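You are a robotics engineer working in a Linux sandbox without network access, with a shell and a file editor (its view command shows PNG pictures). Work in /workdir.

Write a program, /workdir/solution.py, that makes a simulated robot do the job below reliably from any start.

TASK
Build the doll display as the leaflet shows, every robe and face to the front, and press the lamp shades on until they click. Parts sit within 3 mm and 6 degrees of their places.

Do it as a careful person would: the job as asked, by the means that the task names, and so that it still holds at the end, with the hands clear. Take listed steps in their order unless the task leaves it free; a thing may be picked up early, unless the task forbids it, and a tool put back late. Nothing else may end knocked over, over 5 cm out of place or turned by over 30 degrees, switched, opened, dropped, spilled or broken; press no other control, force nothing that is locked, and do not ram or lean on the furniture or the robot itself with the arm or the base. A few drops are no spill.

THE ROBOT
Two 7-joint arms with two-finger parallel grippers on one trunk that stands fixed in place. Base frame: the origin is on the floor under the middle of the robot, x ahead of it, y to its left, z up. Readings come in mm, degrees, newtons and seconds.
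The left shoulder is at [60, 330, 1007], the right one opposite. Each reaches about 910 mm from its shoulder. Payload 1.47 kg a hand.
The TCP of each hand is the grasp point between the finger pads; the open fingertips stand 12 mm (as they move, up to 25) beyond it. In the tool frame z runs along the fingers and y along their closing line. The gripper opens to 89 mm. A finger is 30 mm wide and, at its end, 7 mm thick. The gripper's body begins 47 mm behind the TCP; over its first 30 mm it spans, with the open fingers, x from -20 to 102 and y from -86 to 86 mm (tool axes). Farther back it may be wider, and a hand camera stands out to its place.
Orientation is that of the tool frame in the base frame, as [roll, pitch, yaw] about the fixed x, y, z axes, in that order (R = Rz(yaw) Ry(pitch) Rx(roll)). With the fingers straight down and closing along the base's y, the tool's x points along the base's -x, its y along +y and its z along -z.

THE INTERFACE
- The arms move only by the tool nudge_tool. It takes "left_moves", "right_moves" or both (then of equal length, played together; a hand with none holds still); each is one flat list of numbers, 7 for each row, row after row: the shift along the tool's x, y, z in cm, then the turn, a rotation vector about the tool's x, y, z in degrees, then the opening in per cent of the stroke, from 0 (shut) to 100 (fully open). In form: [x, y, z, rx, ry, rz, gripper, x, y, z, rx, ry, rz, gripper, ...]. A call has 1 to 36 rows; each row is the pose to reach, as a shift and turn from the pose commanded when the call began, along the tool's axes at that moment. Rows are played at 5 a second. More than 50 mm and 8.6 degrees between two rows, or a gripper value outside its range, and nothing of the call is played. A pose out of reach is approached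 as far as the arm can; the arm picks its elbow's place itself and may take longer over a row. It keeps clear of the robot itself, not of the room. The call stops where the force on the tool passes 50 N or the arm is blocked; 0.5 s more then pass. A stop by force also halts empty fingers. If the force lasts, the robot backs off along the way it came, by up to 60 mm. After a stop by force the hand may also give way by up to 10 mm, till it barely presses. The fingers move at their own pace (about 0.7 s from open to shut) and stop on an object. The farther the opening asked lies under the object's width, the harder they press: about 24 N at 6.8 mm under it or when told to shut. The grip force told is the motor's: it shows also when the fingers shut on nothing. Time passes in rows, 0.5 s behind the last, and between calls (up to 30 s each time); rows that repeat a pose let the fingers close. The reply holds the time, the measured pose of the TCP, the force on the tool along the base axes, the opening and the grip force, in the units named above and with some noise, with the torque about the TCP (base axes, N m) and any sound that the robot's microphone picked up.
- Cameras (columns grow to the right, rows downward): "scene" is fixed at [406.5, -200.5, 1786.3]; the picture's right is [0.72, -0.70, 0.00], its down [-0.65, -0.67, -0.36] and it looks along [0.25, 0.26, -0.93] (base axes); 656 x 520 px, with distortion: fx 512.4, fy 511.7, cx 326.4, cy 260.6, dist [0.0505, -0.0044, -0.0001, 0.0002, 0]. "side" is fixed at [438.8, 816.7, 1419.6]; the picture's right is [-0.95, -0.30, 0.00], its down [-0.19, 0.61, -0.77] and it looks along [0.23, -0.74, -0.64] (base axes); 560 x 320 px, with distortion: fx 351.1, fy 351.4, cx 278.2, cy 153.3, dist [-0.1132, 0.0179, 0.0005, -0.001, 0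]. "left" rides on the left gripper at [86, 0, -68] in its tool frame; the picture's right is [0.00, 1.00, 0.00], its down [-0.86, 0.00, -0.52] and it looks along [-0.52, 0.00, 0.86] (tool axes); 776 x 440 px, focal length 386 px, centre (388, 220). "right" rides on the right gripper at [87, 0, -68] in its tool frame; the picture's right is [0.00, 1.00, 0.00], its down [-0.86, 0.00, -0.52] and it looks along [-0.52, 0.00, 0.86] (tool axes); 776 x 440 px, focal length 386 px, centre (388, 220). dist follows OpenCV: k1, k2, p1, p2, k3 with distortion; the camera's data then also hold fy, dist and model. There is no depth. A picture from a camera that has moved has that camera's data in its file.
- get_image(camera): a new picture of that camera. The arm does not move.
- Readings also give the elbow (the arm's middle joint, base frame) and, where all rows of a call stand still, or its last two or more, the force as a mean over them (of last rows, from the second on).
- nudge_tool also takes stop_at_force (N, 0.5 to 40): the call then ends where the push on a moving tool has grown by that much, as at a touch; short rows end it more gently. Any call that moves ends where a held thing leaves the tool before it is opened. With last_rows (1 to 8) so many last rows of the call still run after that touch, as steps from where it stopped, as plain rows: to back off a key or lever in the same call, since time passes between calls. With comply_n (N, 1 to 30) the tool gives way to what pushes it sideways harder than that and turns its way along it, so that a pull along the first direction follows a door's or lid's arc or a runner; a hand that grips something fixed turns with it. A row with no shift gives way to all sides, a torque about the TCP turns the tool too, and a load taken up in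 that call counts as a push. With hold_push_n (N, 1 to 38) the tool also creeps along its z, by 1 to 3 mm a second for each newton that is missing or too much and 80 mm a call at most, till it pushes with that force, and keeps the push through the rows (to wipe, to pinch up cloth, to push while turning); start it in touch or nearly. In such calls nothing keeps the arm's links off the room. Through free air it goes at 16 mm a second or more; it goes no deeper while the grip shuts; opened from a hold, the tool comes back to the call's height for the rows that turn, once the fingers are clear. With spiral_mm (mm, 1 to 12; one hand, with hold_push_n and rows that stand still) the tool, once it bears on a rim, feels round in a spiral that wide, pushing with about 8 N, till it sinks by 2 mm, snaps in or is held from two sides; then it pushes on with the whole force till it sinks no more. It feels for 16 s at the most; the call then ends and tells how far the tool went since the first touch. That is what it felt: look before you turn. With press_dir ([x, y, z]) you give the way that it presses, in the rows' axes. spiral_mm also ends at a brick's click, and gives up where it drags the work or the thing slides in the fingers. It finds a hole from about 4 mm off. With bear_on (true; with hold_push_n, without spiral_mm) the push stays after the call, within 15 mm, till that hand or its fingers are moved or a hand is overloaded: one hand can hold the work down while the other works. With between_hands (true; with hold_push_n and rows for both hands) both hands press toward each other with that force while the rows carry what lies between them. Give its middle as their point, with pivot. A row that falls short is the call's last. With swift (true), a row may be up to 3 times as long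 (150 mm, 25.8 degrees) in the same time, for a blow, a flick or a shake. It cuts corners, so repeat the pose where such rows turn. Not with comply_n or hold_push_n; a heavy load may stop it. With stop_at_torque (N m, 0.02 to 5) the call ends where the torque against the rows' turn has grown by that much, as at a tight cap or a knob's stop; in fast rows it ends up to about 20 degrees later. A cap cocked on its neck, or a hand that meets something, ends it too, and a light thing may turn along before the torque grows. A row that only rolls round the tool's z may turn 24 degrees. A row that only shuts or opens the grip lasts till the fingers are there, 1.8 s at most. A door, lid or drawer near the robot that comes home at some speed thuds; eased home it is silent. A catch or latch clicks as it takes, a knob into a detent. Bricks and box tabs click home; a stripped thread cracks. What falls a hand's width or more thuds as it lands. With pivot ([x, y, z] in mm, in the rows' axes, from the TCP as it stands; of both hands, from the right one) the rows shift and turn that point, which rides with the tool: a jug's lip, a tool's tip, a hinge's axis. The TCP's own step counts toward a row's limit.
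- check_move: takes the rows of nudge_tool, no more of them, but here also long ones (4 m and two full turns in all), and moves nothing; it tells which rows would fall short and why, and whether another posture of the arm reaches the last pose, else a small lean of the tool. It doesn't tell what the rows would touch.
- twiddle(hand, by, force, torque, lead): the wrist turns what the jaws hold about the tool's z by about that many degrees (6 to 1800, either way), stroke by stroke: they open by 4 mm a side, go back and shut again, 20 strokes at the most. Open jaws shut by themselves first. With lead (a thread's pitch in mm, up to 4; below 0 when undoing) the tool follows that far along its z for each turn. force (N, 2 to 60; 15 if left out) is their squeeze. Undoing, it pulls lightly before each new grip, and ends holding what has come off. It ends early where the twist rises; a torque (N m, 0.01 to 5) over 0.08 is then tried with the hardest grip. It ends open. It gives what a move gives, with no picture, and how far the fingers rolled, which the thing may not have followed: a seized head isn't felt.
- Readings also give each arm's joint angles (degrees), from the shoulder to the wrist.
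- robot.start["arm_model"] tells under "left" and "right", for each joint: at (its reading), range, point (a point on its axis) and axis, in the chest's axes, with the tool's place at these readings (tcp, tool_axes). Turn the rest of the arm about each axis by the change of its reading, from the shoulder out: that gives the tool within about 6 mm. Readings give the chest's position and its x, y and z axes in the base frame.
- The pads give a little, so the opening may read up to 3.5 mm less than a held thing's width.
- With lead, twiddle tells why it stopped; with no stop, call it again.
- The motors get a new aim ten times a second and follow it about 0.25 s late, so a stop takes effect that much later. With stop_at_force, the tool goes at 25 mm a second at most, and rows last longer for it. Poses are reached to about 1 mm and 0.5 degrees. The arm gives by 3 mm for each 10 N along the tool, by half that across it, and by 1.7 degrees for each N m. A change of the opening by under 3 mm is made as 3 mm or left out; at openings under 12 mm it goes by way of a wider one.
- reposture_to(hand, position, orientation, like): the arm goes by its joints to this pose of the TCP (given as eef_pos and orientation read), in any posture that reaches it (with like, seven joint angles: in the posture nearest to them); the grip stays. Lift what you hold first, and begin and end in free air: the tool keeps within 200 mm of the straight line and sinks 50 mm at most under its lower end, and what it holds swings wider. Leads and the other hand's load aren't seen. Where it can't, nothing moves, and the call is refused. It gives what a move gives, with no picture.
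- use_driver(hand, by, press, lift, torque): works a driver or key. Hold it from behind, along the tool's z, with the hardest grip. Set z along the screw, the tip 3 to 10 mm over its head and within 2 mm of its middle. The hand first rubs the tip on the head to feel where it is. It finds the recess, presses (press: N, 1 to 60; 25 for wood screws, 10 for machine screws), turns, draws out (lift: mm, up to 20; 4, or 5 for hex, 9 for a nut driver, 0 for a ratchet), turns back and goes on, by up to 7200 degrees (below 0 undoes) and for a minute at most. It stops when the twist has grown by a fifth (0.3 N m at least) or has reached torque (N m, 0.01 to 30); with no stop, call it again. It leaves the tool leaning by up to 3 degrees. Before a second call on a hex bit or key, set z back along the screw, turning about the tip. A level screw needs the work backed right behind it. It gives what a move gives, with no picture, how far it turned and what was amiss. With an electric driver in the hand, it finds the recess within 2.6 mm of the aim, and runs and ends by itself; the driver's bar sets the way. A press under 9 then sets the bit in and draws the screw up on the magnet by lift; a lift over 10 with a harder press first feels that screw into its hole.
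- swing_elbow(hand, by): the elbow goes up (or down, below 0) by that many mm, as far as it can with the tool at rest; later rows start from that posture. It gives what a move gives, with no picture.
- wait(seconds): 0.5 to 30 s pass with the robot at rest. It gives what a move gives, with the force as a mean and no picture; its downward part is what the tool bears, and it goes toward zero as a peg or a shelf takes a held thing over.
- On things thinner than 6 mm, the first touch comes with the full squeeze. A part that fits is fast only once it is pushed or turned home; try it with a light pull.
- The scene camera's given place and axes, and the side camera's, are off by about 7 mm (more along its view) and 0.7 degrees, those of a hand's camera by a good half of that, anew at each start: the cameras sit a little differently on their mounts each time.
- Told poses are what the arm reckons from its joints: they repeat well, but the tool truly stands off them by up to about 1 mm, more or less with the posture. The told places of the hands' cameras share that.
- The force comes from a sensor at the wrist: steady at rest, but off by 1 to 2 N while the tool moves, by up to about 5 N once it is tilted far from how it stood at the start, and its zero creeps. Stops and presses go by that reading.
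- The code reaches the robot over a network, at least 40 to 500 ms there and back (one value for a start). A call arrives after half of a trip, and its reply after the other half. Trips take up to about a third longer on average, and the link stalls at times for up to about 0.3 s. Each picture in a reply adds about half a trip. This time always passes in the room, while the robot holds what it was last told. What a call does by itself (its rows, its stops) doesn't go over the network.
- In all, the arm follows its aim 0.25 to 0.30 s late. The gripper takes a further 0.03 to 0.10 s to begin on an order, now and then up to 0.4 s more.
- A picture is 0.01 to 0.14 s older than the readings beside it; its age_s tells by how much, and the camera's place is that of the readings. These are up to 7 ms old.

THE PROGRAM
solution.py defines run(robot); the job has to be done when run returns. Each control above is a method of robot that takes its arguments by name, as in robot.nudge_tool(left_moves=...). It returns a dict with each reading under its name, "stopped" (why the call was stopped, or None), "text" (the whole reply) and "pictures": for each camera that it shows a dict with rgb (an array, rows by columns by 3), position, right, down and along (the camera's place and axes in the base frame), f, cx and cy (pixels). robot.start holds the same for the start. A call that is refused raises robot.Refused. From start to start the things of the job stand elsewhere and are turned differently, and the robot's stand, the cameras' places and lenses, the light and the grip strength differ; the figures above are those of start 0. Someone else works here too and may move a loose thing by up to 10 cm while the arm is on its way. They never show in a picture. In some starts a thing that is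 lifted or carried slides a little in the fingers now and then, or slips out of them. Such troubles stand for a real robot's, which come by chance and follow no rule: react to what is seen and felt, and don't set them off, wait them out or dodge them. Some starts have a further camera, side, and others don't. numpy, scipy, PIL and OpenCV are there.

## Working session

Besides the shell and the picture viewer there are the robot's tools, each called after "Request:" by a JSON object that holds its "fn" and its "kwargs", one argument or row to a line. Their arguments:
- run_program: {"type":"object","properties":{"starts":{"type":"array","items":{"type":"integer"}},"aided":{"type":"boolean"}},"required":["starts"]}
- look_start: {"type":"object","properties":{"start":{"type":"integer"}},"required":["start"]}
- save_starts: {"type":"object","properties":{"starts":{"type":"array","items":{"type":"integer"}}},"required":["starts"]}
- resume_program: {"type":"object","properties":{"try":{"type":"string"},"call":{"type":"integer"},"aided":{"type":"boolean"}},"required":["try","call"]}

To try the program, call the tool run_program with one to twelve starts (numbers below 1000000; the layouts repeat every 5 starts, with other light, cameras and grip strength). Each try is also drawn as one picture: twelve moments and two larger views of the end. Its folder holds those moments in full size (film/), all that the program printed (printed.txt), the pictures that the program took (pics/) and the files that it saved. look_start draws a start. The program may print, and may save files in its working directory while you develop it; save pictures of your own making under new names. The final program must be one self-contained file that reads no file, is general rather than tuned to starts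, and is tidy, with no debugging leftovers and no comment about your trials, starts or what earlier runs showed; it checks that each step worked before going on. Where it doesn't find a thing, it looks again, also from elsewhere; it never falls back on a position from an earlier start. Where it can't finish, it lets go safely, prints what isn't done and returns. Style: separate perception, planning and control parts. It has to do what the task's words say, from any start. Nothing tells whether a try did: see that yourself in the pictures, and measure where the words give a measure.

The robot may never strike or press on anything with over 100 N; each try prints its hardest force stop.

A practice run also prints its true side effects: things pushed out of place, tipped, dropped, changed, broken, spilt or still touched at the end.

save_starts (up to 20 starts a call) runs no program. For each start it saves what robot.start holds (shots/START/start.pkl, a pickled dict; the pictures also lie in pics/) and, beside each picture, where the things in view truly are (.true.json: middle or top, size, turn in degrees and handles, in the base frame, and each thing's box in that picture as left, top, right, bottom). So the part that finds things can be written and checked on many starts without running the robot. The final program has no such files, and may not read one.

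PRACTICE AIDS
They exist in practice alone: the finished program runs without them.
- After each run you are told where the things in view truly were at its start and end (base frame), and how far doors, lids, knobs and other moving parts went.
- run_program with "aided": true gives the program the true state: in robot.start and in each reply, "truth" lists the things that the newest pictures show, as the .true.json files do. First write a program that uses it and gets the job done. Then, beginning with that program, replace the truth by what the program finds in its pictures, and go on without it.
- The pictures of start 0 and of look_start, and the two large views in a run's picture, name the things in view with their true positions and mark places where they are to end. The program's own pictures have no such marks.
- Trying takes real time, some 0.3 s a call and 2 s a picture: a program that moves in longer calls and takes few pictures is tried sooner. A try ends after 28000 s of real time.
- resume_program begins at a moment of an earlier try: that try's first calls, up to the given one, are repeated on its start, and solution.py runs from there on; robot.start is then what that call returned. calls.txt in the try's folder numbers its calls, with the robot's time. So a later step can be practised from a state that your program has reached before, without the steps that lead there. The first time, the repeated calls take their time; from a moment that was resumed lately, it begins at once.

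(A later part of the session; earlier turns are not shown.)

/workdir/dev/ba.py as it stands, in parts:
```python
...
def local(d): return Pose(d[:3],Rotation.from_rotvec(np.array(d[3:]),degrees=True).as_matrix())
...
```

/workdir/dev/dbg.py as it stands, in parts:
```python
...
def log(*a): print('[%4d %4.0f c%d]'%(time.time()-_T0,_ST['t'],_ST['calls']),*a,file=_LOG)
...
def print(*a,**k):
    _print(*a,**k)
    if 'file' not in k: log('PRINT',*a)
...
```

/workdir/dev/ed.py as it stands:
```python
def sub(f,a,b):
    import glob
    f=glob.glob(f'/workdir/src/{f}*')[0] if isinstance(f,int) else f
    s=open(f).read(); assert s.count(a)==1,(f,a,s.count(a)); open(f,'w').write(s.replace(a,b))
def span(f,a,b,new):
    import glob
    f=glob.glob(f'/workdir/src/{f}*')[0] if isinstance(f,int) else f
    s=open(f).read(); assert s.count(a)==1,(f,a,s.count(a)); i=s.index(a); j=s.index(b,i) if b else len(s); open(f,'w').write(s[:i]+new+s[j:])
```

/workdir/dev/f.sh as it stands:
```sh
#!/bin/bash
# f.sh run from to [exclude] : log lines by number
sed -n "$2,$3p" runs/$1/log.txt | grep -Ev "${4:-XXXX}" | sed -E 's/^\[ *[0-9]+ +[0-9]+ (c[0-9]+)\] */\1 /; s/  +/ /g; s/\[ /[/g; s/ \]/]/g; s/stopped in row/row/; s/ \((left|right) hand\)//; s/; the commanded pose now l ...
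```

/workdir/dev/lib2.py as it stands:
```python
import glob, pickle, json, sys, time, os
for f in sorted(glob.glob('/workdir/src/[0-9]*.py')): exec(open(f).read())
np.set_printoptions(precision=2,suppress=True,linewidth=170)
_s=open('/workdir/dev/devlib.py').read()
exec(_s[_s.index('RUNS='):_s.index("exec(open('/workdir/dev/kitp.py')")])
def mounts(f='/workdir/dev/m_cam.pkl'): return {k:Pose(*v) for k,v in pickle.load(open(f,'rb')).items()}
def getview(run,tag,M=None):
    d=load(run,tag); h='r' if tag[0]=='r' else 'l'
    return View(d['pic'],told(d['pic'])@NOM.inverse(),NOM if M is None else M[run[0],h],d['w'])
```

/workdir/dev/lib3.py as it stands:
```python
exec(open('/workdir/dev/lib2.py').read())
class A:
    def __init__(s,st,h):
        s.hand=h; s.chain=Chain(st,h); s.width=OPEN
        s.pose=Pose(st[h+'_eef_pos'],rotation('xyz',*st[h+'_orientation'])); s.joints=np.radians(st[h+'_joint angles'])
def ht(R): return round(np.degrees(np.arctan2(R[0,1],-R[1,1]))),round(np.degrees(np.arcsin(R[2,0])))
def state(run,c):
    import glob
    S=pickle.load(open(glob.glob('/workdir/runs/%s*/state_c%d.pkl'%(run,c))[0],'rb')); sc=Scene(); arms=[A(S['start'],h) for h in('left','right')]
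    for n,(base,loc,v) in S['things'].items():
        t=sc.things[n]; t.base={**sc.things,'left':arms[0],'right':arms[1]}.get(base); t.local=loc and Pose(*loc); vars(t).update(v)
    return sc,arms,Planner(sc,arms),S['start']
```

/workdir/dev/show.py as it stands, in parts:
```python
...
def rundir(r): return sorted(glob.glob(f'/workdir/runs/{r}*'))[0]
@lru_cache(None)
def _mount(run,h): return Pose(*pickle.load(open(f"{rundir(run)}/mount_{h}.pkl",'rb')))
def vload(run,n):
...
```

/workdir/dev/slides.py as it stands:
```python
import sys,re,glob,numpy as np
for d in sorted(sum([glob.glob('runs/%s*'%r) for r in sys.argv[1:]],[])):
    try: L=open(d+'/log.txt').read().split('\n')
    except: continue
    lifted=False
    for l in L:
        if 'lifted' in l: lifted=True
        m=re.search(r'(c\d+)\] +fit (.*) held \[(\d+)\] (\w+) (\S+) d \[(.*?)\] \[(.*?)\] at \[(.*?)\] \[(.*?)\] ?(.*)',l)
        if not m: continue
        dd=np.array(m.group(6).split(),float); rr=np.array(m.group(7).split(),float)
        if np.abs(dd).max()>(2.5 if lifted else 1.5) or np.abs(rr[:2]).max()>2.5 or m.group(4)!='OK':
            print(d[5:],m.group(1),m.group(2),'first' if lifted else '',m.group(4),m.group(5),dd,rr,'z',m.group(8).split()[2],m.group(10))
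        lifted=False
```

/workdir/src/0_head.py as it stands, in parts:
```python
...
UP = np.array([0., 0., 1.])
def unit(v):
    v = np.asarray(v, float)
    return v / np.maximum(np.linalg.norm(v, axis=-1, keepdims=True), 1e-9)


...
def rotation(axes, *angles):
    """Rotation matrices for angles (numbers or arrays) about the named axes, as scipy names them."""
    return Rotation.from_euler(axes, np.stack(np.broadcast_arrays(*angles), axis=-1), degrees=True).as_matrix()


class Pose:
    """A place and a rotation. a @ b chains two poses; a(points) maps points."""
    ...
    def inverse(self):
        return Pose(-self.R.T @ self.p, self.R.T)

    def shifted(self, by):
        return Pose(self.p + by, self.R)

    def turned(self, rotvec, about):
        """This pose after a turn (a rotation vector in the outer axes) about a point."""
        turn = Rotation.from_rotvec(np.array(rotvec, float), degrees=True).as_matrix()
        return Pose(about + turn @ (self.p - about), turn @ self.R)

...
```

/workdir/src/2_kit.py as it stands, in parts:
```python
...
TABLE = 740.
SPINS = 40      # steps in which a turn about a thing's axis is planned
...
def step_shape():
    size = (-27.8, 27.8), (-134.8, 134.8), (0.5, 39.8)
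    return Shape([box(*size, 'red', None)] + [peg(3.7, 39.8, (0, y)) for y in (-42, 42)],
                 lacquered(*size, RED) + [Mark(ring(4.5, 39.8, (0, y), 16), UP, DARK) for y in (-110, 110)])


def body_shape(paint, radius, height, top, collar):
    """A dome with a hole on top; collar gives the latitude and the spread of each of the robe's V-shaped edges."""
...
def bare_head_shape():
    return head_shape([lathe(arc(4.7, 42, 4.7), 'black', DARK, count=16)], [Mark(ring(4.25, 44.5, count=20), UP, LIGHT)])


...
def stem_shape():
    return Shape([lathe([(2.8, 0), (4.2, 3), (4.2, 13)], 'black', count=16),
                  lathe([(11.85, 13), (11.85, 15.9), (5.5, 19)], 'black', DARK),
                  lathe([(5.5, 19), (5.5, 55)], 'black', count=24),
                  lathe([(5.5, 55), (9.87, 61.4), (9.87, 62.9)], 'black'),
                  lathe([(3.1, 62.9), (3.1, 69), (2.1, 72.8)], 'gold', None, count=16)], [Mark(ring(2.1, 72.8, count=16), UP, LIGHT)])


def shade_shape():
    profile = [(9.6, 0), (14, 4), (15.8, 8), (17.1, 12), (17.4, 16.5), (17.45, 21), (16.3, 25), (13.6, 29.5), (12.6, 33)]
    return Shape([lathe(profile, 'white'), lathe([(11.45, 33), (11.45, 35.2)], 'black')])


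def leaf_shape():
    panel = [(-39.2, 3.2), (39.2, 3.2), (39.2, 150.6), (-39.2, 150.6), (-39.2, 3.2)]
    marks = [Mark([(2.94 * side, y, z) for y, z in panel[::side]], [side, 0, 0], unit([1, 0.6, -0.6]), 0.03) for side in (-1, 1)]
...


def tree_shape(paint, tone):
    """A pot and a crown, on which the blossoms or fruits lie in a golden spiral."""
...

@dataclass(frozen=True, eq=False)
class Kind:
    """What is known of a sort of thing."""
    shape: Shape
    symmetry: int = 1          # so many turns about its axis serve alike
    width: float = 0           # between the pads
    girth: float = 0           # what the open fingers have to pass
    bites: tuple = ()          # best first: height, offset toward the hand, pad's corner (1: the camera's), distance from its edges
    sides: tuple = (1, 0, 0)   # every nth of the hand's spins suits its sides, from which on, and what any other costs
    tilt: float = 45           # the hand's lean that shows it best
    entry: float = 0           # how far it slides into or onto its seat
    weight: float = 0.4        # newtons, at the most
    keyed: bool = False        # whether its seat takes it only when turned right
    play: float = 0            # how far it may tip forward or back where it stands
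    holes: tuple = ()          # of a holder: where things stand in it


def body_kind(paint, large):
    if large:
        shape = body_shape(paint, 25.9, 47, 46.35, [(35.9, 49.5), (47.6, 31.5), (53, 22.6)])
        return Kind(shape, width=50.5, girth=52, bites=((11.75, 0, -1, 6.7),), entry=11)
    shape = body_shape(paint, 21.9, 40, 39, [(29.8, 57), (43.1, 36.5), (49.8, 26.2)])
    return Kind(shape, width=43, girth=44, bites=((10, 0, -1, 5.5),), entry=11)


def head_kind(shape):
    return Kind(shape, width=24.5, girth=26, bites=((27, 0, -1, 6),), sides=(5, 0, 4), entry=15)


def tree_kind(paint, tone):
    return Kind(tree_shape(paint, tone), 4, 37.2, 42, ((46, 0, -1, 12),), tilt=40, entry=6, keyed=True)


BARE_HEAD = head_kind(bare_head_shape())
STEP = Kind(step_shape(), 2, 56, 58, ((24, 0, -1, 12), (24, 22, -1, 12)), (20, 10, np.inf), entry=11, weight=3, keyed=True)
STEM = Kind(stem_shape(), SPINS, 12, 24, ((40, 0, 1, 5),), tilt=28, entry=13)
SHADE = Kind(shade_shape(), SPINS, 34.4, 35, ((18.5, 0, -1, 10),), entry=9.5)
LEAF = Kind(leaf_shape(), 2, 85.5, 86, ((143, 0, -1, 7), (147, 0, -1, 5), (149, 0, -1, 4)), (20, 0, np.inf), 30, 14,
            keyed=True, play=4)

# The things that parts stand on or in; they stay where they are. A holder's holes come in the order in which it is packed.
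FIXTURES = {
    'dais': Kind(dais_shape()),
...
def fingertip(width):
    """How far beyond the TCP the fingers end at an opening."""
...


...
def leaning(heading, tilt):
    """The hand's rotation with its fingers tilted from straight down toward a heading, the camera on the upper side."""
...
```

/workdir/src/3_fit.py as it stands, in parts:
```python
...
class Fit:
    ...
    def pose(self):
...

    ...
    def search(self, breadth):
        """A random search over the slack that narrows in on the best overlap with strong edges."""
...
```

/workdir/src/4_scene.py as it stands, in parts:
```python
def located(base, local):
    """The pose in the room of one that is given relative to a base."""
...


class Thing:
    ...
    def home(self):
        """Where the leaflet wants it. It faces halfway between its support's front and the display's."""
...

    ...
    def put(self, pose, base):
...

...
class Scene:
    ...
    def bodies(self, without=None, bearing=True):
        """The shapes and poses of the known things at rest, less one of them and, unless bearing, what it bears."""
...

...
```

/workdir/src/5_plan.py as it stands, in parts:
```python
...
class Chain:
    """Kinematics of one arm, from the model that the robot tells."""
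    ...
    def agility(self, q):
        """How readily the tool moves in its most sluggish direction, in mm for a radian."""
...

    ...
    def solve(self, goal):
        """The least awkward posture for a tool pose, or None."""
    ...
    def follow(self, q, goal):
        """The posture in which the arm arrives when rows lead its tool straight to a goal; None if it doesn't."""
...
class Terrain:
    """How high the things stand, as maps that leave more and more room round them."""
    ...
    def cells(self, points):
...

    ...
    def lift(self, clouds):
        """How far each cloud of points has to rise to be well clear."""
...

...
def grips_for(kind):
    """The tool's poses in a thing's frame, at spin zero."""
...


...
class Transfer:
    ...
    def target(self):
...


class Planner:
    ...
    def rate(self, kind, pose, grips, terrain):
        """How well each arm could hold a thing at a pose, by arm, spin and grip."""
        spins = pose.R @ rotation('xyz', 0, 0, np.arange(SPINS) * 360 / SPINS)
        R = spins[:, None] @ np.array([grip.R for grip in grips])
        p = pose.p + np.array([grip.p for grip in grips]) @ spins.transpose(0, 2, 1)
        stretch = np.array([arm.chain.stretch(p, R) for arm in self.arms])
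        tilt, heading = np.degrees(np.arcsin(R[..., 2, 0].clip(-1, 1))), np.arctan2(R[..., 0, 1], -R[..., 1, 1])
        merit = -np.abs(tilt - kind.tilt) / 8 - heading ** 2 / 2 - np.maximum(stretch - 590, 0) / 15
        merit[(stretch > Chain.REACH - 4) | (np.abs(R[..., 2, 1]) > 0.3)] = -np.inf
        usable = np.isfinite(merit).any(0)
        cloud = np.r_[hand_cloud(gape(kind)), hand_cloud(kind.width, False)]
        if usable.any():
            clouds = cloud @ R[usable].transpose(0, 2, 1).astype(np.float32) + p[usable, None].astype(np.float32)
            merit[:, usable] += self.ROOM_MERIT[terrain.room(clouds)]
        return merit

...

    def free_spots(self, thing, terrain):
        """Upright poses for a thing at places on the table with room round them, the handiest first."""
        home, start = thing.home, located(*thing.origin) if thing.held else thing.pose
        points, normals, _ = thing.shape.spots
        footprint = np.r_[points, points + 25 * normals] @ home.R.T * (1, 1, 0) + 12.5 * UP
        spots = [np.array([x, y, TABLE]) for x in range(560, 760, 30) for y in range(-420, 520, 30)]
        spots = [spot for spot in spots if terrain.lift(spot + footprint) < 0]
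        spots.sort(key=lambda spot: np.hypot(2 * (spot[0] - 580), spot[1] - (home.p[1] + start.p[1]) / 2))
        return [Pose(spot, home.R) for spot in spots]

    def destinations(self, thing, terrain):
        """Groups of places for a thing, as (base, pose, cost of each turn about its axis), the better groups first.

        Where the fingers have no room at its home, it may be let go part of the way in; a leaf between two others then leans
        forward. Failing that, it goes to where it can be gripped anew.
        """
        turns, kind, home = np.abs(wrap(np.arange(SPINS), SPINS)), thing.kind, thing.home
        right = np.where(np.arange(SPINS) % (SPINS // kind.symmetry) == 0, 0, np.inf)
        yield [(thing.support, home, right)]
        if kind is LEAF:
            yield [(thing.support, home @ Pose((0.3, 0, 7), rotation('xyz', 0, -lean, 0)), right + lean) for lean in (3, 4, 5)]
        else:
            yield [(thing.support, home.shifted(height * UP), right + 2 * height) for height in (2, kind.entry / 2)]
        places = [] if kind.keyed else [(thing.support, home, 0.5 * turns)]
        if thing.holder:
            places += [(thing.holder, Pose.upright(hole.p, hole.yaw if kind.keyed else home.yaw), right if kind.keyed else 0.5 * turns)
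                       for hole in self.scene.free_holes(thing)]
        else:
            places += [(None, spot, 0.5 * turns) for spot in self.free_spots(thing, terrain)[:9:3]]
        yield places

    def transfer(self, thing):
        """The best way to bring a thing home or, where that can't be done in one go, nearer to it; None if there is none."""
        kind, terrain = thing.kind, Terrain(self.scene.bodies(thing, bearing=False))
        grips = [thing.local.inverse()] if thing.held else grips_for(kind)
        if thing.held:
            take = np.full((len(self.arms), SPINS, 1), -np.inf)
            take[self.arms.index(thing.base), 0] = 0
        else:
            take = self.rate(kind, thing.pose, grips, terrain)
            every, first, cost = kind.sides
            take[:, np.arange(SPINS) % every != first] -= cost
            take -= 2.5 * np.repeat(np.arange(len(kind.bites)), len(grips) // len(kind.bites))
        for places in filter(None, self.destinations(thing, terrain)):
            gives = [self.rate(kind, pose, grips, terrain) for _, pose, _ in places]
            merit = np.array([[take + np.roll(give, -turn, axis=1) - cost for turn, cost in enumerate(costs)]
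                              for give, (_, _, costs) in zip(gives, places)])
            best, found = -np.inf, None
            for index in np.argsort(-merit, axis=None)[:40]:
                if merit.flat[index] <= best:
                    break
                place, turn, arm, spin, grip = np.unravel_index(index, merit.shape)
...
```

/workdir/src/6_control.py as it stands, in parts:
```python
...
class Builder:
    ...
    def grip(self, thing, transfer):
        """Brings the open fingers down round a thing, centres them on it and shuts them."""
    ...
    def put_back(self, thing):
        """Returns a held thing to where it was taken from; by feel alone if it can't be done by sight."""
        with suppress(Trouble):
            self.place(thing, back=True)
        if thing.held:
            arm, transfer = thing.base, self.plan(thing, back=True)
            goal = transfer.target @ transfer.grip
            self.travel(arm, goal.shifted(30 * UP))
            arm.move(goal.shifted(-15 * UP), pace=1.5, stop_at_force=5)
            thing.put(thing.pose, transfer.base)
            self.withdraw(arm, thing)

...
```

```bash
cd /workdir && python3 dev/slides.py 036 032 029 | cut -c1-170
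```

```text
029_start30 c71 step  OK 0.94/112 [ 0. -0. -5.] [0.1 0.  0. ] z 772.4 TRUE d[-0.6 -0.8] foot 769 yaw -2 tilt 1
029_start30 c421 pink body  OK 0.92/230 [-1.7  0.1  0.4] [ 0.   2.6 -4.9] z 776.6 TRUE d[-0.2  0.3] foot 774 yaw -6 tilt 3
029_start30 c544 right bare head  OK 0.97/125 [0.2 0.  1.7] [-0.   0.1 -0. ] z 806.2 TRUE d[-1.   1.2] foot 804 yaw -2 tilt 1
029_start33 c215 step  OK 0.96/108 [-1.5  0.  -4.2] [ 0.8 -0.1 -0.1] z 1044.2 TRUE d[0.3 0. ] foot 986 yaw 90 tilt 26
029_start33 c511 right leaf  OK 0.89/404 [ 0.2 -0.1 -5.1] [-0.   0.  -0.2] z 761.2 TRUE d[-0.8  0.5] foot 760 yaw -3 tilt 0
032_start35 c217 left stem first OK 1.00/103 [-0.6 -0.2  1.7] [ 1.1 -2.9 -0. ] z 771.3 
032_start35 c353 left leaf  OK 0.90/447 [-0.6  0.3 -3.7] [ 0.2  0.2 -0.5] z 901.5 TRUE d[-0.3 -0.3] foot 902 yaw -3 tilt 0
032_start35 c550 middle bare head  OK 0.97/120 [0.4 0.2 1.6] [ 0.1 -0.2 -0.1] z 806.5 TRUE d[0.  0.3] foot 805 yaw -6 tilt 1
032_start37 c264 left stem first OK 0.96/109 [-0.6 -0.3  1.6] [ 1.6 -3.4 -0. ] z 771. 
032_start37 c626 pink tree  OK 0.83/240 [1.2 0.1 2.2] [ 0.2 -0.7 -0. ] z 773.3 
032_start38 c190 right stem first OK 1.00/114 [-0.6 -0.6  2.2] [-2.5  4.4 -0.3] z 771.5 
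032_start38 c524 green tree first OK 0.88/261 [ 1.  -0.8  2.8] [-0.1 -0.5  0.2] z 758.9 
032_start38 c627 green tree  OK 0.84/256 [-1.6  0.7 -0. ] [0.8 2.1 0.3] z 771.7 
032_start38 c726 green tree first OK 0.86/262 [ 1.3 -0.5  3. ] [-0.1 -0.5  0. ] z 759.3 
032_start38 c819 green tree  OK 0.81/267 [ 1.6 -0.7  0.3] [-0.9 -2.   0.2] z 772.1 
032_start38 c874 green tree  OK 0.83/259 [-1.6  1.  -0.7] [ 1.3  0.7 -0.6] z 1026.4 
032_start38 c983 green tree first OK 0.86/259 [ 1.1 -0.9  2.8] [-0.2 -0.5  0.1] z 757.9 
032_start38 c1050 pink tree first OK 0.84/247 [0.7 1.1 3.6] [ 0.4 -0.4  0. ] z 759.9 
032_start39 c121 purple body  OK 0.86/230 [-0.  -0.4 -2.2] [-1.3  0.1 -0.8] z 819.5 TRUE d[-0.9 -0.5] foot 817 yaw 5 tilt 1
032_start39 c297 right leaf  OK 0.92/393 [-0.5 -0.6 -9.2] [ 0.  -0.1  0. ] z 888.1 TRUE d[-0.8  0.6] foot 886 yaw -175 tilt 0
032_start39 c652 right bare head  OK 0.84/113 [0.3 0.1 2.1] [ 0.1 -0.1 -0.1] z 806.8 TRUE d[-0.5 -0.6] foot 805 yaw 3 tilt 0
032_start40 c146 hatted head  OK 0.99/136 [-2.2 -1.6 -0.1] [ -0.7   1.  -21.3] z 852.1 TRUE d[-0.2  0.5] foot 852 yaw -25 tilt 1
032_start40 c412 yellow body  OK 0.93/213 [0.1 0.  1.5] [ 3.1 -2.1 -0.3] z 784.5 TRUE d[-1.1  0.3] foot 782 yaw -2 tilt 3
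032_start41 c223 step  OK 0.85/100 [ 0.2 -2.6 -1.6] [ 3.  0. -0.] z 782. 
032_start41 c449 step  OK 0.97/114 [-0.   0.2 -2.9] [0.2 0.  0. ] z 774.9 TRUE d[0.1 1.4] foot 773 yaw -178 tilt 0
036_start43 c165 crowned head  OK 0.86/115 [-1.8 -0.7 -0.8] [ -1.   -0.1 -20.4] z 851.3 TRUE d[-0.1 -0.3] foot 853 yaw -22 tilt 0
036_start43 c187 right stem first OK 1.00/104 [-1.4 -0.5  0.3] [-1.4  3.8 -0.5] z 769.9 
036_start43 c242 left shade  OK 0.99/187 [0.1 0.2 1.6] [ 0.3 -0.1  0. ] z 867.6 
036_start43 c246 left shade  OK 0.99/188 [0.1 0.1 1.6] [ 0.1 -0.  -0. ] z 867.2 
036_start43 c434 yellow body  OK 0.98/233 [-0.  -0.2  1.6] [-0.5  0.3  0. ] z 778.6 TRUE d[0.1 0.2] foot 777 yaw -2 tilt 1
036_start43 c477 left bare head  OK 0.72/83 [-2.7 -2.2  0.8] [-0.2  0.3  0. ] z 805.7 TRUE d[-0.3 -1. ] foot 805 yaw 25 tilt 2
036_start43 c481 left bare head  OK 0.78/92 [0.2 0.1 2. ] [-0.1  0.1 -0. ] z 806.3 TRUE d[ 0.2 -0.3] foot 804 yaw 25 tilt 2
036_start43 c584 green tree  OK 0.86/262 [0.  0.1 2.5] [0.1 0.3 0. ] z 768.2 
036_start43 c605 pink tree  OK 0.86/257 [ 0.4 -0.3  2.4] [-0.2 -0.1  0.3] z 774.4 
036_start45 c322 left leaf  OK 0.83/449 [ 1.3  0.1 -6.8] [-0.  -0.4 -0.3] z 759.2 TRUE d[0.2 0.9] foot 759 yaw -3 tilt 1
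036_start45 c521 green tree  OK 0.84/259 [-0.5  0.7  2.5] [ 0.1  1.  -0. ] z 777. 
036_start45 c541 green tree  OK 0.86/274 [ 2.4 -3.   3.1] [-2.5 -1.8  0.3] z 774.4 
036_start45 c545 green tree  OK 0.85/277 [ 0.9 -1.4  3.6] [-0.7 -0.3 -0.1] z 769.5 
036_start45 c551 green tree  OK 0.88/286 [ 0.6 -0.9  3.2] [-0.3 -0.1  0. ] z 774.9 
036_start45 c555 green tree  OK 0.86/278 [ 0.6 -1.   3.2] [-0.4 -0.2  0. ] z 769.3 
036_start45 c580 pink tree  OK 0.85/261 [-0.1  0.1  2.6] [-0.   0.3 -0.2] z 768.2 
036_start46 c142 hatted head  OK 0.94/133 [0.5 0.  1.7] [-0.1 -0.4 -0.1] z 853.9 TRUE d[ 0.2 -0.7] foot 851 yaw 1 tilt 1
036_start46 c307 left shade  OK 0.92/170 [0.2 0.2 1.6] [-0.1 -0.3 -0. ] z 866.7 
036_start46 c330 right shade  OK 0.86/165 [0.2 0.1 2.5] [-0.1 -0.2  0. ] z 868.2 
036_start46 c334 right shade  OK 0.93/174 [0.2 0.2 2.3] [ 0.  -0.1  0. ] z 867.8 
036_start46 c396 left leaf  OK 0.91/489 [-0.2 -0.1 -2.9] [ 0.  -0.   0.1] z 902.3 TRUE d[-0.2  0.9] foot 903 yaw -178 tilt 0
036_start46 c642 right bare head  OK 0.82/100 [0.2 0.1 1.7] [ 0.  0. -0.] z 806.3 TRUE d[-0.5 -0.2] foot 804 yaw 2 tilt 0
036_start47 c520 right bare head  OK 0.85/105 [ 0.5 -1.   0.3] [-2.6 -1.   0. ] z 805.1 TRUE d[0.  0.1] foot 804 yaw -1 tilt 4
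036_start48 c114 purple body first OK 0.89/211 [-0.4 -0.4 -2.9] [ 1.6 -1.8  0.2] z 755.8 TRUE d[ 0.3 -0.1] foot 753 yaw -3 tilt 4
036_start48 c300 right leaf  OK 0.88/450 [-0.1  0.5 -6.4] [-0.   0.  -0.3] z 890.5 TRUE d[0.2 0.4] foot 891 yaw -3 tilt 0
036_start48 c304 right leaf  OK 0.87/422 [-0.1  0.4 -5.9] [ 0.1  0.  -0.1] z 760. TRUE d[ 0.3 -0.1] foot 760 yaw -2 tilt 0
036_start48 c513 right bare head  OK 0.95/125 [0.4 0.  1.6] [-0.  -0.3 -0.1] z 806.6 TRUE d[-0.4  0.2] foot 804 yaw -3 tilt 1
036_start48 c564 pink tree  OK 0.87/264 [0.2 0.1 2.4] [0.  0.1 0.2] z 768.5 
036_start49 c544 green tree first OK 0.84/265 [ 0.4 -0.1  2.8] [-0.1 -0.   0.1] z 756.5 
036_start49 c547 green tree  OK 0.86/271 [0.6 0.1 2.7] [ 0.  -0.2 -0. ] z 774.9 
036_start49 c551 green tree  OK 0.85/267 [0.6 0.2 3. ] [ 0.2 -0.1 -0.1] z 769.2 
036_start49 c576 pink tree  OK 0.86/268 [ 0.7 -0.2  2.4] [-0.2 -0.2  0.4] z 769. 
036_start50 c189 right stem first OK 0.97/115 [-1.2  0.9  2.7] [-2.8 -4.3  0.2] z 772.6 TRUE d[-0.6 -0.5] foot 770 yaw -1 tilt 5
036_start50 c192 right stem  OK 0.98/118 [ 0.4 -0.1  3.1] [ 0.1 -0.1 -0. ] z 815.5 TRUE d[-1.  -0.6] foot 814 yaw 33 tilt 0
036_start50 c196 right stem  OK 1.00/119 [0.4 0.  2.9] [-0.  0.  0.] z 809.6 TRUE d[-0.6 -0.8] foot 808 yaw 33 tilt 0
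036_start50 c214 left stem first OK 0.97/114 [-1.2 -0.4  2.4] [ 1.8 -3.2 -0.5] z 771.9 
036_start50 c217 left stem  OK 0.97/114 [ 0.4 -0.2  2.5] [0. 0. 0.] z 814.4 
036_start50 c221 left stem  OK 1.00/117 [ 0.4 -0.2  2.4] [0. 0. 0.] z 808.6 
036_start50 c227 left stem  OK 0.96/112 [ 0.4 -0.1  2.4] [-0.  -0.1  0. ] z 814.3 
036_start50 c231 left stem  OK 1.00/117 [ 0.4 -0.2  2.4] [0. 0. 0.] z 808.3 
036_start50 c549 green tree  OK 0.82/249 [ 1.3 -0.1  2.9] [ 0.  -0.6  0.2] z 774.4 
036_start50 c553 green tree  OK 0.85/257 [ 0.9 -0.   3. ] [ 0.1 -0.4  0.2] z 769. 
036_start50 c581 pink tree first OK 0.77/230 [0.8 0.2 2.7] [ 0.1 -0.5  0.5] z 756.9 
036_start50 c584 pink tree  OK 0.86/262 [0.9 0.  1.9] [ 0.1 -0.4  0.3] z 775.9 
036_start50 c588 pink tree  OK 0.82/254 [0.8 0.3 2. ] [ 0.2 -0.4  0.2] z 769.1 
036_start51 c319 left leaf  OK 0.92/476 [-1.1  0.  -6.6] [ 0.  -0.3 -0. ] z 899.1 TRUE d[-0.4  0.3] foot 900 yaw -178 tilt 0
036_start51 c464 pink body  OK 0.95/210 [-2.2 -0.   2.8] [0.4 5.8 1.4] z 781.6 TRUE d[ 1.3 -1.2] foot 779 yaw 6 tilt 6
036_start51 c468 pink body  OK 0.95/211 [ 0.6 -0.   2.2] [0.1 0.1 0. ] z 778.1 TRUE d[ 0. -1.] foot 777 yaw 4 tilt 1
036_start52 c187 right stem first OK 0.98/109 [-0.6  0.4  1.7] [-3.  -3.   0.1] z 771.7 TRUE d[-0.1 -0. ] foot 770 yaw 8 tilt 4
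036_start52 c212 left stem first OK 0.99/113 [-0.5 -0.9  1.2] [ 2.  -2.9 -0.1] z 770.9 
036_start52 c455 left bare head  OK 0.96/124 [0.4 0.2 1.6] [ 0.1 -0.4  0.1] z 806.7 TRUE d[-0.3 -0.4] foot 804 yaw 0 tilt 1
036_start52 c480 middle bare head  OK 0.95/121 [0.2 0.  1.9] [ 0.1  0.1 -0. ] z 806.7 TRUE d[-0.6  0.2] foot 804 yaw -1 tilt 1
```

```bash
cd /workdir && for r in runs/036* runs/032* runs/029*; do echo -n "$(basename $r):$(grep -c 'SWING WITH' $r/log.txt)/$(grep -c 'REFUSED' $r/log.txt) "; done; echo; grep -h -B2 -A1 "REFUSED" runs/036_start4*/log.txt runs/036_start5[02]/log.txt | grep -v "fit\|find" | cut -c1-150 | head -20;  n=$(grep -n "left the tool" runs/036_start44/log.txt | cut -d: -f1); W=200 dev/f.sh 036_start44 $n $((n+75)) "look|fingers|fit (dais|rack|head block|stem|green|pink|yellow)|insert|nudge"
```

```text
036_start43:1/0 036_start44:0/0 036_start45:0/0 036_start46:2/4 036_start47:1/0 036_start48:1/0 036_start49:0/0 036_start50:0/0 036_start51:0/6 036_start52:1/0 032_start35:0/0 032_start36:2/0 032_start37:0/0 032_start38:5/0 032_start39:1/0 032_start40:1/0 032_start41:4/11 032_start42:1/0 029_start30:1/0 029_start31:0/0 029_start32:1/0 029_start33:2/0 029_start34:0/0 
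[1100  764 c527]   look 120 r [ 553.7 -165.1  787.7] (27,45) w41.7 ag82
[1105  767 c530] REFUSED reposture_to it found no way there; nothing moved
[1105  767 c531] REFUSED reposture_to it found no way there; nothing moved
[1106  767 c532] REFUSED reposture_to it found no way there; nothing moved
[1109  769 c533]    SWING WITH LOAD
[1109  769 c534] REFUSED reposture_to it found no way there; nothing moved
[1111  771 c535]    SWING WITH LOAD
c512 PRINT right bare head: the hand was stopped on its way
c568 find right bare head True [592.6 -57.5 742.6] [-64.9 -38.1 -114.1]
c568 ===== right bare head 2
c568 plan right bare head right (-7,-5) (95,65) head block [693.7 -164.7 748.4] -39.9 grip [8.9 -8.9 42.8] [180. -65. 135.]
c574 fit right bare head [136] OK 0.82/89 d [-0.1 -0. 0.5] [0.3 -0.9 0.3] at [592.5 -57.6 743.1] [48.8 -61. 119.3] TRUE d[-0.4 0.7] foot 727 yaw 165 tilt 71
c574 plan right bare head right (-7,-6) (-67,65) head block [694.2 -220.7 748.4] 86.1 grip [11.3 5.7 42.8] [-180. -65. -153.]
c575 fit right bare head [137] OK 0.83/88 d [0.1 0.5 0.1] [-1. -1.1 -1.5] at [592.6 -57.1 743.1] [51. -60.6 115.6] TRUE d[-0.5 0.7] foot 727 yaw 165 tilt 71
c578 fit right bare head [138] OK 0.89/121 d [-0.1 -0.8 0.] [1.9 1.3 1.8] at [592.5 -57.9 743.1] [48.9 -61.1 120.2] TRUE d[-0.5 0.7] foot 727 yaw 165 tilt 71
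c581 lifted [-0.5 0.2 -0.1]
c582 fit right bare head held [139] OK 0.86/92 d [-0.1 0.4 0.5] [-0.1 -0.6 0.] at [592.4 -57.4 766.6] [49.8 -61.6 119.] TRUE d[-0.4 0.3] foot 750 yaw 165 tilt 71
c582 plan right bare head right (-6,-7) (-67,65) head block [694.2 -220.7 748.4] 86.1 grip [11.6 5.8 42.7] [179.4 -65.4 -152.4]
c585 fit right bare head held [140] OK 0.96/104 d [0.1 -0.1 -0.] [-0. 0.1 -0.] at [678.6 -184. 776.8] [-0.2 0.2 86.1] TRUE d[-0.5 0.9] foot 776 yaw 87 tilt 1
c585 plan right bare head right (-67,66) (-67,65) head block [694.5 -220.9 748.4] 86.1 grip [11.6 5.9 42.7] [179.5 -65.3 -152.5]
c589 fit right bare head held [141] OK 0.95/104 d [-0. 0. 0.] [0.1 -0. -0.] at [694. -221.1 769.3] [-0.1 0.1 86.2] TRUE d[0.1 1.] foot 768 yaw 87 tilt 1
c589 plan right bare head right (-67,66) (-67,65) head block [694.4 -220.8 748.4] 86.1 grip [11.6 5.9 42.7] [179.7 -65.3 -152.6]
c594 fit right bare head [142] OK 0.89/99 d [-0. 0.1 -0.] [-0. -0.1 0.1] at [694.8 -220.9 749.] [0.2 -0.1 86.1] TRUE d[0.1 1.] foot 748 yaw 88 tilt 0
c594 PLACED right bare head seated True turn 81.0
c594 ===== right bare head 3
c594 plan right bare head right (86,45) (5,45) green body [691.6 -0.5 784.] 5.1 grip [-6.5 0. 46.2] [180. -45. 0.]
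c600 fit right bare head [143] OK 0.81/89 d [-0.3 0.8 -0.] [-0. 0. 0.3] at [694.5 -220.1 748.4] [-0. 0. 86.4] TRUE d[0.5 0.1] foot 748 yaw 88 tilt 0
c603 fit right bare head [144] OK 0.90/129 d [-0.1 0.1 0.] [-0. -0. 0.1] at [694.4 -220. 748.4] [-0. -0. 86.5] TRUE d[0.6 0.] foot 748 yaw 88 tilt 0
c606 lifted [-0.2 -0.6 1.6]
c607 fit right bare head held [145] OK 0.94/118 d [-0.1 0.1 0.3] [0.1 -0.5 0.1] at [694.6 -219.8 771.6] [0.1 -0.5 86.6] TRUE d[0.4 0.] foot 771 yaw 88 tilt 0
c610 fit right bare head held [146] OK 0.95/120 d [0. 0. -0.1] [-0. -0.2 0.1] at [652.1 -4.6 804.8] [0.1 -0.1 5.3] TRUE d[-0.1 0.6] foot 804 yaw 6 tilt 1
c614 fit right bare head held [147] OK 0.97/122 d [0.2 0. 0.2] [0. -0.3 0.1] at [692.2 -0.8 805.6] [0.1 -0.4 5.4] TRUE d[-0.1 -0.1] foot 804 yaw 6 tilt 1
c619 fit right bare head [148] OK 0.86/95 d [0. 0. 0.] [0.8 -0.8 1.7] at [692.7 -1. 785.] [1.2 -0.9 6.8] TRUE d[-0.4 0.6] foot 784 yaw 6 tilt 0
```

```bash
cd /workdir && cat > /tmp/q.py <<'E'
exec(open('/workdir/dev/lib3.py').read())
sc,arms,pl,st=state('036_start51',473)
t=sc.things['yellow body']; tr=pl.transfer(t); ch=tr.arm.chain
print(np.degrees([ch.low,ch.high]))
a=t.pose@tr.grip; b=tr.target@tr.grip
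print('pick',np.degrees(tr.posture),'follow',ch.follow(tr.posture,b))
qa=ch.follow(tr.posture,Pose((*a.p[:2],1030),a.R)); print('aloft',np.degrees(qa))
qb=ch.solve(b); print('place',np.degrees(qb),'aloft',np.degrees(ch.follow(qb,Pose((*b.p[:2],1030),b.R))))
f=ch.follow(tr.posture,b); print(np.degrees(f), ch.agility(f))
f=ch.follow(qb,a); print(np.degrees(f) if f is not None else f)
E
OMP_NUM_THREADS=1 python3 /tmp/q.py
```

```text
[[-175. -116. -175.   28. -175.  -95. -175.]
 [ 175.  118.  175.  181.  175.  178.  175.]]
pick [  2.29  32.48  11.1  145.11  -9.74 -40.89  -7.59] follow [-0.13  1.04  0.69  1.67 -0.61 -0.01 -0.28]
aloft [ -37.35    0.72   47.22  110.68 -154.37  -27.54  144.41]
place [ -2.9   55.8   37.64  97.93  -1.82  -2.21 -43.88] aloft [ -8.17  31.08  44.09  93.07   3.53  23.69 -35.44]
[ -7.43  59.46  39.46  95.52 -34.91  -0.31 -16.1 ] 74.53057093206293
[-19.04  38.    36.94 145.21   7.84 -40.7  -31.81]
```

```bash
cd /workdir && cp -r src src_036 && cat dev/ed.py && sed -n '/^class Pose/,$p' src/0_head.py && sed -n '/^class Shape/,/def hides/p' src/1_solids.py && cat dev/u2.py
```

```text
def sub(f,a,b):
    import glob
    f=glob.glob(f'/workdir/src/{f}*')[0] if isinstance(f,int) else f
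    s=open(f).read(); assert s.count(a)==1,(f,a,s.count(a)); open(f,'w').write(s.replace(a,b))
def span(f,a,b,new):
    import glob
    f=glob.glob(f'/workdir/src/{f}*')[0] if isinstance(f,int) else f
    s=open(f).read(); assert s.count(a)==1,(f,a,s.count(a)); i=s.index(a); j=s.index(b,i) if b else len(s); open(f,'w').write(s[:i]+new+s[j:])
class Pose:
    """A place and a rotation. a @ b chains two poses; a(points) maps points."""

    def __init__(self, p=(0, 0, 0), R=None):
        self.p = np.array(p, float)
        self.R = np.eye(3) if R is None else np.array(R, float)

    @staticmethod
    def upright(p, yaw=0.):
        return Pose(p, rotation('xyz', 0, 0, yaw))

    def __matmul__(self, other):
        return Pose(self(other.p), self.R @ other.R)

    def __call__(self, points):
        return np.asarray(points, float) @ self.R.T + self.p

    def inverse(self):
        return Pose(-self.R.T @ self.p, self.R.T)

    def shifted(self, by):
        return Pose(self.p + by, self.R)

    def turned(self, rotvec, about):
        """This pose after a turn (a rotation vector in the outer axes) about a point."""
        turn = Rotation.from_rotvec(np.array(rotvec, float), degrees=True).as_matrix()
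        return Pose(about + turn @ (self.p - about), turn @ self.R)

    def turn_to(self, other):
        return Rotation.from_matrix(other.R @ self.R.T).as_rotvec(degrees=True)

    def toward(self, other, share):
        return self.turned(share * self.turn_to(other), self.p).shifted(share * (other.p - self.p))

    @property
    def yaw(self):
        return np.degrees(np.arctan2(self.R[1, 0] - self.R[0, 1], self.R[0, 0] + self.R[1, 1]))

    @property
    def tilt(self):
        return np.degrees(np.arccos(np.clip(self.R[2, 2], -1, 1)))


class Shape:
    """Solids and marks, true to within roughness. white tells which points of the surface are painted over in white."""

    def __init__(self, solids, marks=(), white=None, roughness=0.45):
        self.solids, self.marks, self.white, self.roughness = list(solids), list(marks), white, roughness
        self.points = np.concatenate([piece.points for piece in self.solids + self.marks])
        self.centre = (self.points.min(0) + self.points.max(0)) / 2
        self.radius = np.linalg.norm(self.points - self.centre, axis=1).max()
        self.height = self.points[:, 2].max()

    def distance(self, points):
        return np.min([solid.distance(points) for solid in self.solids], axis=0)

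    def hides(self, pose, eye, points, grow=0., own=None):
exec(open('/workdir/dev/lib2.py').read())
PO=pickle.load(open('/workdir/dev/poses.pkl','rb'))
NM={'dais':'dais','rack':'rack','head block':'hblock','stem block':'sblock','step':'step','blue body':'blue','purple body':'purple','hatted head':'hat','crowned head':'crown','right stem':'stem0','left stem':'stem1','left shade':'shade0','right shade':'shade1','right leaf':'leaf2','left leaf':'leaf0','middle leaf':'leaf1','pink body':'pink','yellow body':'yellow','green body':'green','left bare head':'bare0','middle bare head':'bare1','right bare head':'bare2','green tree':'gtree','pink tree':'ptree'}
class A:
    def __init__(s,st,h): s.hand=h; s.chain=Chain(st,h)
def ht(R): return round(np.degrees(np.arctan2(R[0,1],-R[1,1]))),round(np.degrees(np.arcsin(R[2,0])))
def world(run):
    st=pickle.load(open(f'/workdir/shots/{run}/start.pkl','rb')); sc=Scene(); arms=[A(st,h) for h in('left','right')]
    for n,t in sc.things.items(): t.put(Pose(*PO[run,NM[n]][2:]),t.holder)
    return sc,arms,Planner(sc,arms)
if __name__=='__main__':
  for run in sys.argv[1]:
    sc,arms,pl=world(run)
    for t in sc.parts:
      for k in range(3):
        t0=time.time(); tr=pl.transfer(t); dt=time.time()-t0
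        if tr is None: print(run,t.name,'NONE'); t.put(t.home,t.support); break
        T=Terrain(sc.bodies(t)); cl=np.r_[hand_cloud(gape(t.kind)),hand_cloud(t.kind.width,False)]
        a,b=t.pose@tr.grip,tr.target@tr.grip
        print(run,t.name.ljust(17),tr.arm.hand[0],ht(a.R),ht(b.R),'room',T.room(a(cl)),T.room(b(cl)),'stretch',round(tr.arm.chain.stretch(a.p,a.R)),round(tr.arm.chain.stretch(b.p,b.R)),'ag %d'%tr.arm.chain.agility(tr.posture),(lambda q:None if q is None else int(tr.arm.chain.agility(q)))(tr.arm.chain.follow(tr.posture,b)),'z%.0f'%tr.grip.p[2],tr.base and tr.base.name,'%.1fs'%dt)
        t.put(tr.target,tr.base)
        if tr.base is t.support and abs(t.turn)<2: break
```

```bash
cd /workdir && sed -n '/^def best_spin/,/^def propose/p' src/3_fit.py; python3 - <<'E'
exec(open('dev/ed.py').read())
# kit
sub(2,"""    sides: tuple""","""    flanks: tuple = ()         # the same for when it has fallen over
    sides: tuple""")
span(2,"def body_kind(","# The things that parts stand",'''def body_kind(paint, large):
    if large:
        shape, bites = body_shape(paint, 25.9, 47, 46.35, [(35.9, 49.5), (47.6, 31.5), (53, 22.6)]), ((11.75, 0, -1, 6.7),)
        return Kind(shape, 1, 50.5, 52, bites, bites, entry=11)
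    shape, bites = body_shape(paint, 21.9, 40, 39, [(29.8, 57), (43.1, 36.5), (49.8, 26.2)]), ((10, 0, -1, 5.5),)
    return Kind(shape, 1, 43, 44, bites, bites, entry=11)


def head_kind(shape):
    return Kind(shape, 1, 24.5, 26, ((27, 0, -1, 6),), ((27, 0, -1, 6), (27, 0, -1, 4), (27, 0, 0, 4)), (5, 0, 4), entry=15)


def tree_kind(paint, tone):
    return Kind(tree_shape(paint, tone), 4, 37.2, 42, ((46, 0, -1, 12),), ((46, 0, -1, 8), (46, 0, 0, 7)), tilt=40, entry=6, keyed=True)


BARE_HEAD = head_kind(bare_head_shape())
STEP = Kind(step_shape(), 2, 56, 58, ((24, 0, -1, 12), (24, 22, -1, 12)), ((24, 0, 0, 8),), (20, 10, np.inf),
            entry=11, weight=3, keyed=True)
STEM = Kind(stem_shape(), SPINS, 12, 24, ((40, 0, 1, 5),), ((36, 0, 0, 5), (36, 0, 0, 3.5)), tilt=28, entry=13)
SHADE = Kind(shade_shape(), SPINS, 34.4, 35, ((18.5, 0, -1, 10),), ((18.5, 0, -1, 7), (18.5, 0, 0, 6)), entry=9.5)
LEAF = Kind(leaf_shape(), 2, 85.5, 86, ((143, 0, -1, 7), (147, 0, -1, 5), (149, 0, -1, 4)), ((135, 0, 0, 1.2), (143, 0, 1, 1.2)),
            (20, 0, np.inf), 30, 14, keyed=True, play=4)

''')
# planner
span(5,"@lru_cache(None)\ndef grips_for","@dataclass",'''def grips_for(kind, bites, tilts):
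    """The tool's poses in a thing's frame, at spin zero."""
    return [Pose((-near, 0, height), leaning(0, tilt)) @ Pose((corner * (inset - 15), 0, inset + 1 - fingertip(kind.width)))
            for height, near, corner, inset in bites for tilt in tilts]


''')
sub(5,"""np.maximum(stretch - 590, 0) / 15
        merit[(stretch > Chain.REACH - 4) | (np.abs(R[..., 2, 1]) > 0.3)] = -np.inf""",
"""np.maximum(stretch - 590, 0) / 15 - 40 * R[..., 2, 1] ** 2
        merit[(stretch > Chain.REACH - 4) | (np.abs(R[..., 2, 1]) > 0.45) | (R[..., 2, 2] > 0.1)] = -np.inf""")
span(5,"    def free_spots(","    def destinations",'''    def free_spots(self, thing, R, terrain):
        """Poses for a thing, turned by R, at places on the table with room round them; the handiest first."""
        start, shape = located(*thing.origin) if thing.held else thing.pose, thing.shape
        points, normals, _ = shape.spots
        footprint = np.r_[points, points + 25 * normals] @ R.T * (1, 1, 0) + 12.5 * UP
        middle, foot = R @ shape.centre * (1, 1, 0), (shape.points @ R[2]).min() * UP
        spots = [np.array([x, y, TABLE]) for x in range(560, 760, 30) for y in range(-420, 520, 30)]
        spots = [spot for spot in spots if terrain.lift(spot - middle + footprint) < 0]
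        spots.sort(key=lambda spot: np.hypot(2 * (spot[0] - 580), spot[1] - (thing.home.p[1] + start.p[1]) / 2))
        return [Pose(spot - middle - foot, R) for spot in spots]

''')
sub(5,"""Failing that, it goes to where it can be gripped anew.
""","""Failing that, it goes to where it can be gripped anew: upright or, at last, lying so that it can be stood up.
""")
sub(5,"""self.free_spots(thing, terrain)[:9:3]]
        yield places
""","""self.free_spots(thing, home.R, terrain)[:9:3]]
        yield places
        spots = [spot for heading in range(0, 360, 60) for spot in self.free_spots(thing, rotation('ZY', heading, 90), terrain)[:18:6]]
        merits = [self.rate(kind, spot, grips_for(kind, kind.flanks, (60, 70)), terrain).max() for spot in spots]
        yield [(None, spots[k], np.full(SPINS, -merits[k])) for k in np.argsort(merits)[-6:]]
""")
span(5,"        grips = [thing.local.inverse()] if thing.held","        for places in filter",'''        if thing.held:
            grips, take = [thing.local.inverse()], np.full((len(self.arms), SPINS, 1), -np.inf)
            take[self.arms.index(thing.base), 0] = 0
        else:
            grips, take = self.holds(thing, terrain)
''')
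sub(5,"""    def transfer(self, thing):""",'''    def holds(self, thing, terrain):
        """The grips by which a thing may be taken where it is, and their merits by arm, spin and grip."""
        kind, pose = thing.kind, thing.pose
        bites, tilts = (kind.bites, range(-45, 70, 5)) if pose.tilt < 30 else (kind.flanks, range(-180, 180, 5))
        grips, (every, first, cost) = grips_for(kind, bites, tilts), kind.sides
        merit = self.rate(kind, pose, grips, terrain) - 2.5 * np.repeat(np.arange(len(bites)), len(tilts))
        merit[:, np.arange(SPINS) % every != first] -= cost
        usable = np.flatnonzero(np.isfinite(merit).any((0, 1)))
        return [grips[k] for k in usable], merit[..., usable]

    def transfer(self, thing):''')
sub(5,"for places in filter(None, self.destinations(thing, terrain)):","for places in filter(None, self.destinations(thing, terrain) if grips else []):")
E
cat > dev/u3.py <<'E'
# offline: random lying poses along the carry, multi-step plans
exec(open('/workdir/dev/lib3.py').read())
import re
def starts(run):
    out={}
    for l in open('/workdir/runs/%s/log.txt'%run):
        m=re.search(r'c(\d+)\] ===== (.*) 1$',l)
        if m: out.setdefault(m.group(2),int(m.group(1)))
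    return out
rng=np.random.default_rng(int(sys.argv[3]) if len(sys.argv)>3 else 0)
def tilts(n):
    if 'hatted' in n: return [68,100,116]
    if 'crowned' in n: return [68,95]
    if 'head' in n: return [68]
    if 'shade' in n: return [90,90,180]
    if 'leaf' in n: return [90]
    return [{'body':87,'stem':93,'tree':83}[n.split()[-1]]]
stat={}
for k in range(int(sys.argv[2])):
    run='036_start%d'%rng.choice([45,47,48,49,43,50,52]); S=starts(run)
    n=rng.choice([n for n in S if re.search(sys.argv[1],n) and n!='step'])
    sc,arms,pl,st=state(run,S[n]); t=sc.things[n]; T=Terrain(sc.bodies(t))
    for _ in range(200):
        R=rotation('ZYZ',rng.uniform(0,360),rng.choice(tilts(n)),0 if 'leaf' in n else rng.uniform(0,360))
        u=rng.uniform(); c=t.pose.p*u+t.home.p*(1-u)+rng.normal(size=3)*40; c[2]=0
        P=Pose(c-R@t.shape.centre*(1,1,0)+UP*(TABLE-(t.shape.points@R[2]).min()),R); pts=P(t.shape.points)
        if c[0]>520 and np.all(T.maps[1][T.cells(pts)]<=TABLE): break
    t.put(P,None); line='%s %s at %s top->%d tilt %d:'%(run[-2:],n,c[:2].astype(int),np.degrees(np.arctan2(R[1,2],R[0,2])),P.tilt); t0=time.time(); ok=False
    for j in range(6):
        tr=pl.transfer(t)
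        if tr is None: line+=' NONE'; break
        a,b=t.pose@tr.grip,tr.target@tr.grip
        f=tr.arm.chain.follow(tr.posture,b)
        line+=' %s%s>%s%s%s'%(tr.arm.hand[0],ht(a.R),ht(b.R),'' if f is not None else '*',(tr.base.name[:6] if tr.base else 'lie' if tr.target.tilt>30 else 'tab'))
        P=tr.target.shifted(-tr.sink*UP)
        if P.tilt>30 and 'head' in n:
            R=P.R; d=t.pose.tilt-90; ax=unit(np.cross(UP,R[:,2])); P=P.turned(d*ax,P(27*UP))
        t.put(P,tr.base)
        if tr.base is t.support and abs(t.turn)<3: ok=True; break
    stat.setdefault(n.split()[-1],[]).append(ok)
    if not ok or len(sys.argv)>4: print(line.replace(', ',','),'%.0fs'%(time.time()-t0),flush=True)
print({k:'%d/%d'%(sum(v),len(v)) for k,v in stat.items()})
E
export OMP_NUM_THREADS=1; (timeout 500 python3 dev/u3.py 'body|tree|shade' 12 0 v > /tmp/o1 2>&1 &  timeout 500 python3 dev/u3.py 'head|stem|leaf' 12 0 v > /tmp/o2 2>&1; wait); cat /tmp/o1 /tmp/o2
```

```text
def best_spin(shape, pose, views, blockers):
    """The pose turned about its own axis so that the shape's edges agree best with the views."""
    def merit(turned):
        outlines = [Outline(shape, turned, view, blockers, 2.) for view in views]
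        strength = np.concatenate([[]] + [o.edge_strength(turned, 2)[:, 2:-2].max(1) for o in outlines if len(o.points)])
        return np.sum(strength / (strength + 15) - 0.4)
    best = max((pose @ Pose.upright((0, 0, 0), spin) for spin in range(0, 360, 8)), key=merit)
    return best if merit(best) > merit(pose) + 4 else pose


def propose(shape, views, known, level, lying, count=3):
50 yellow body at [ 539 -137] top->-97 tilt 87: r(-98,-32)>(133,55)*tab r(25,45)>(52,45)dais 2s
49 blue body at [859  14] top->-23 tilt 87: l(-24,38)>(0,35)lie r(0,-25)>(-58,65)tab l(32,45)>(-40,45)step 1s
50 right shade at [ 814 -127] top->83 tilt 180: r(-162,-25)>(0,65)lie l(0,5)>(7,85)right  1s
45 pink tree at [562 133] top->71 tilt 83: l(71,-13)>(16,70)dais 0s
43 right shade at [ 805 -120] top->-103 tilt 180: r(-125,-25)>(0,65)lie r(0,5)>(-11,85)right  1s
52 blue body at [870 -79] top->-65 tilt 87: NONE 0s
45 green tree at [709 446] top->52 tilt 83: l(52,-3)>(-65,80)dais 0s
52 green tree at [624 283] top->175 tilt 83: l(-4,43)>(98,-40)dais 0s
43 green tree at [748 525] top->-176 tilt 83: l(4,68)>(142,-15)dais 0s
47 green tree at [624 255] top->115 tilt 83: l(-65,43)>(107,-40)dais 0s
52 pink tree at [607 410] top->-106 tilt 83: l(-105,-12)>(-10,70)dais 0s
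43 pink tree at [525 438] top->-178 tilt 83: l(-179,-28)>(-2,55)dais 0s
{'body': '2/3', 'shade': '2/2', 'tree': '7/7'}
50 middle leaf at [705 321] top->-1 tilt 90: NONE 0s
43 left stem at [599 268] top->-76 tilt 92: NONE 0s
52 right leaf at [736 294] top->-6 tilt 90: NONE 0s
48 middle bare head at [629  38] top->-107 tilt 68: NONE 0s
49 right leaf at [925  -1] top->26 tilt 90: NONE 0s
45 crowned head at [822 -47] top->116 tilt 68: NONE 0s
43 crowned head at [ 675 -106] top->-6 tilt 68: NONE 0s
49 left bare head at [ 828 -177] top->62 tilt 68: r(57,12)>(77,80)head b r(-13,45)>(50,45)pink b 1s
43 right bare head at [ 686 -113] top->-130 tilt 68: NONE 0s
47 middle bare head at [ 648 -121] top->-25 tilt 68: r(-22,-18)>(-19,50)yellow r(44,45)>(-1,45)yellow 2s
50 middle bare head at [ 742 -285] top->-63 tilt 68: r(-63,2)>(70,70)head b r(-47,45)>(-2,45)yellow 1s
49 left bare head at [ 634 -110] top->-32 tilt 68: r(-32,-13)>(68,55)pink b 0s
{'leaf': '0/3', 'stem': '0/1', 'head': '4/8'}
```

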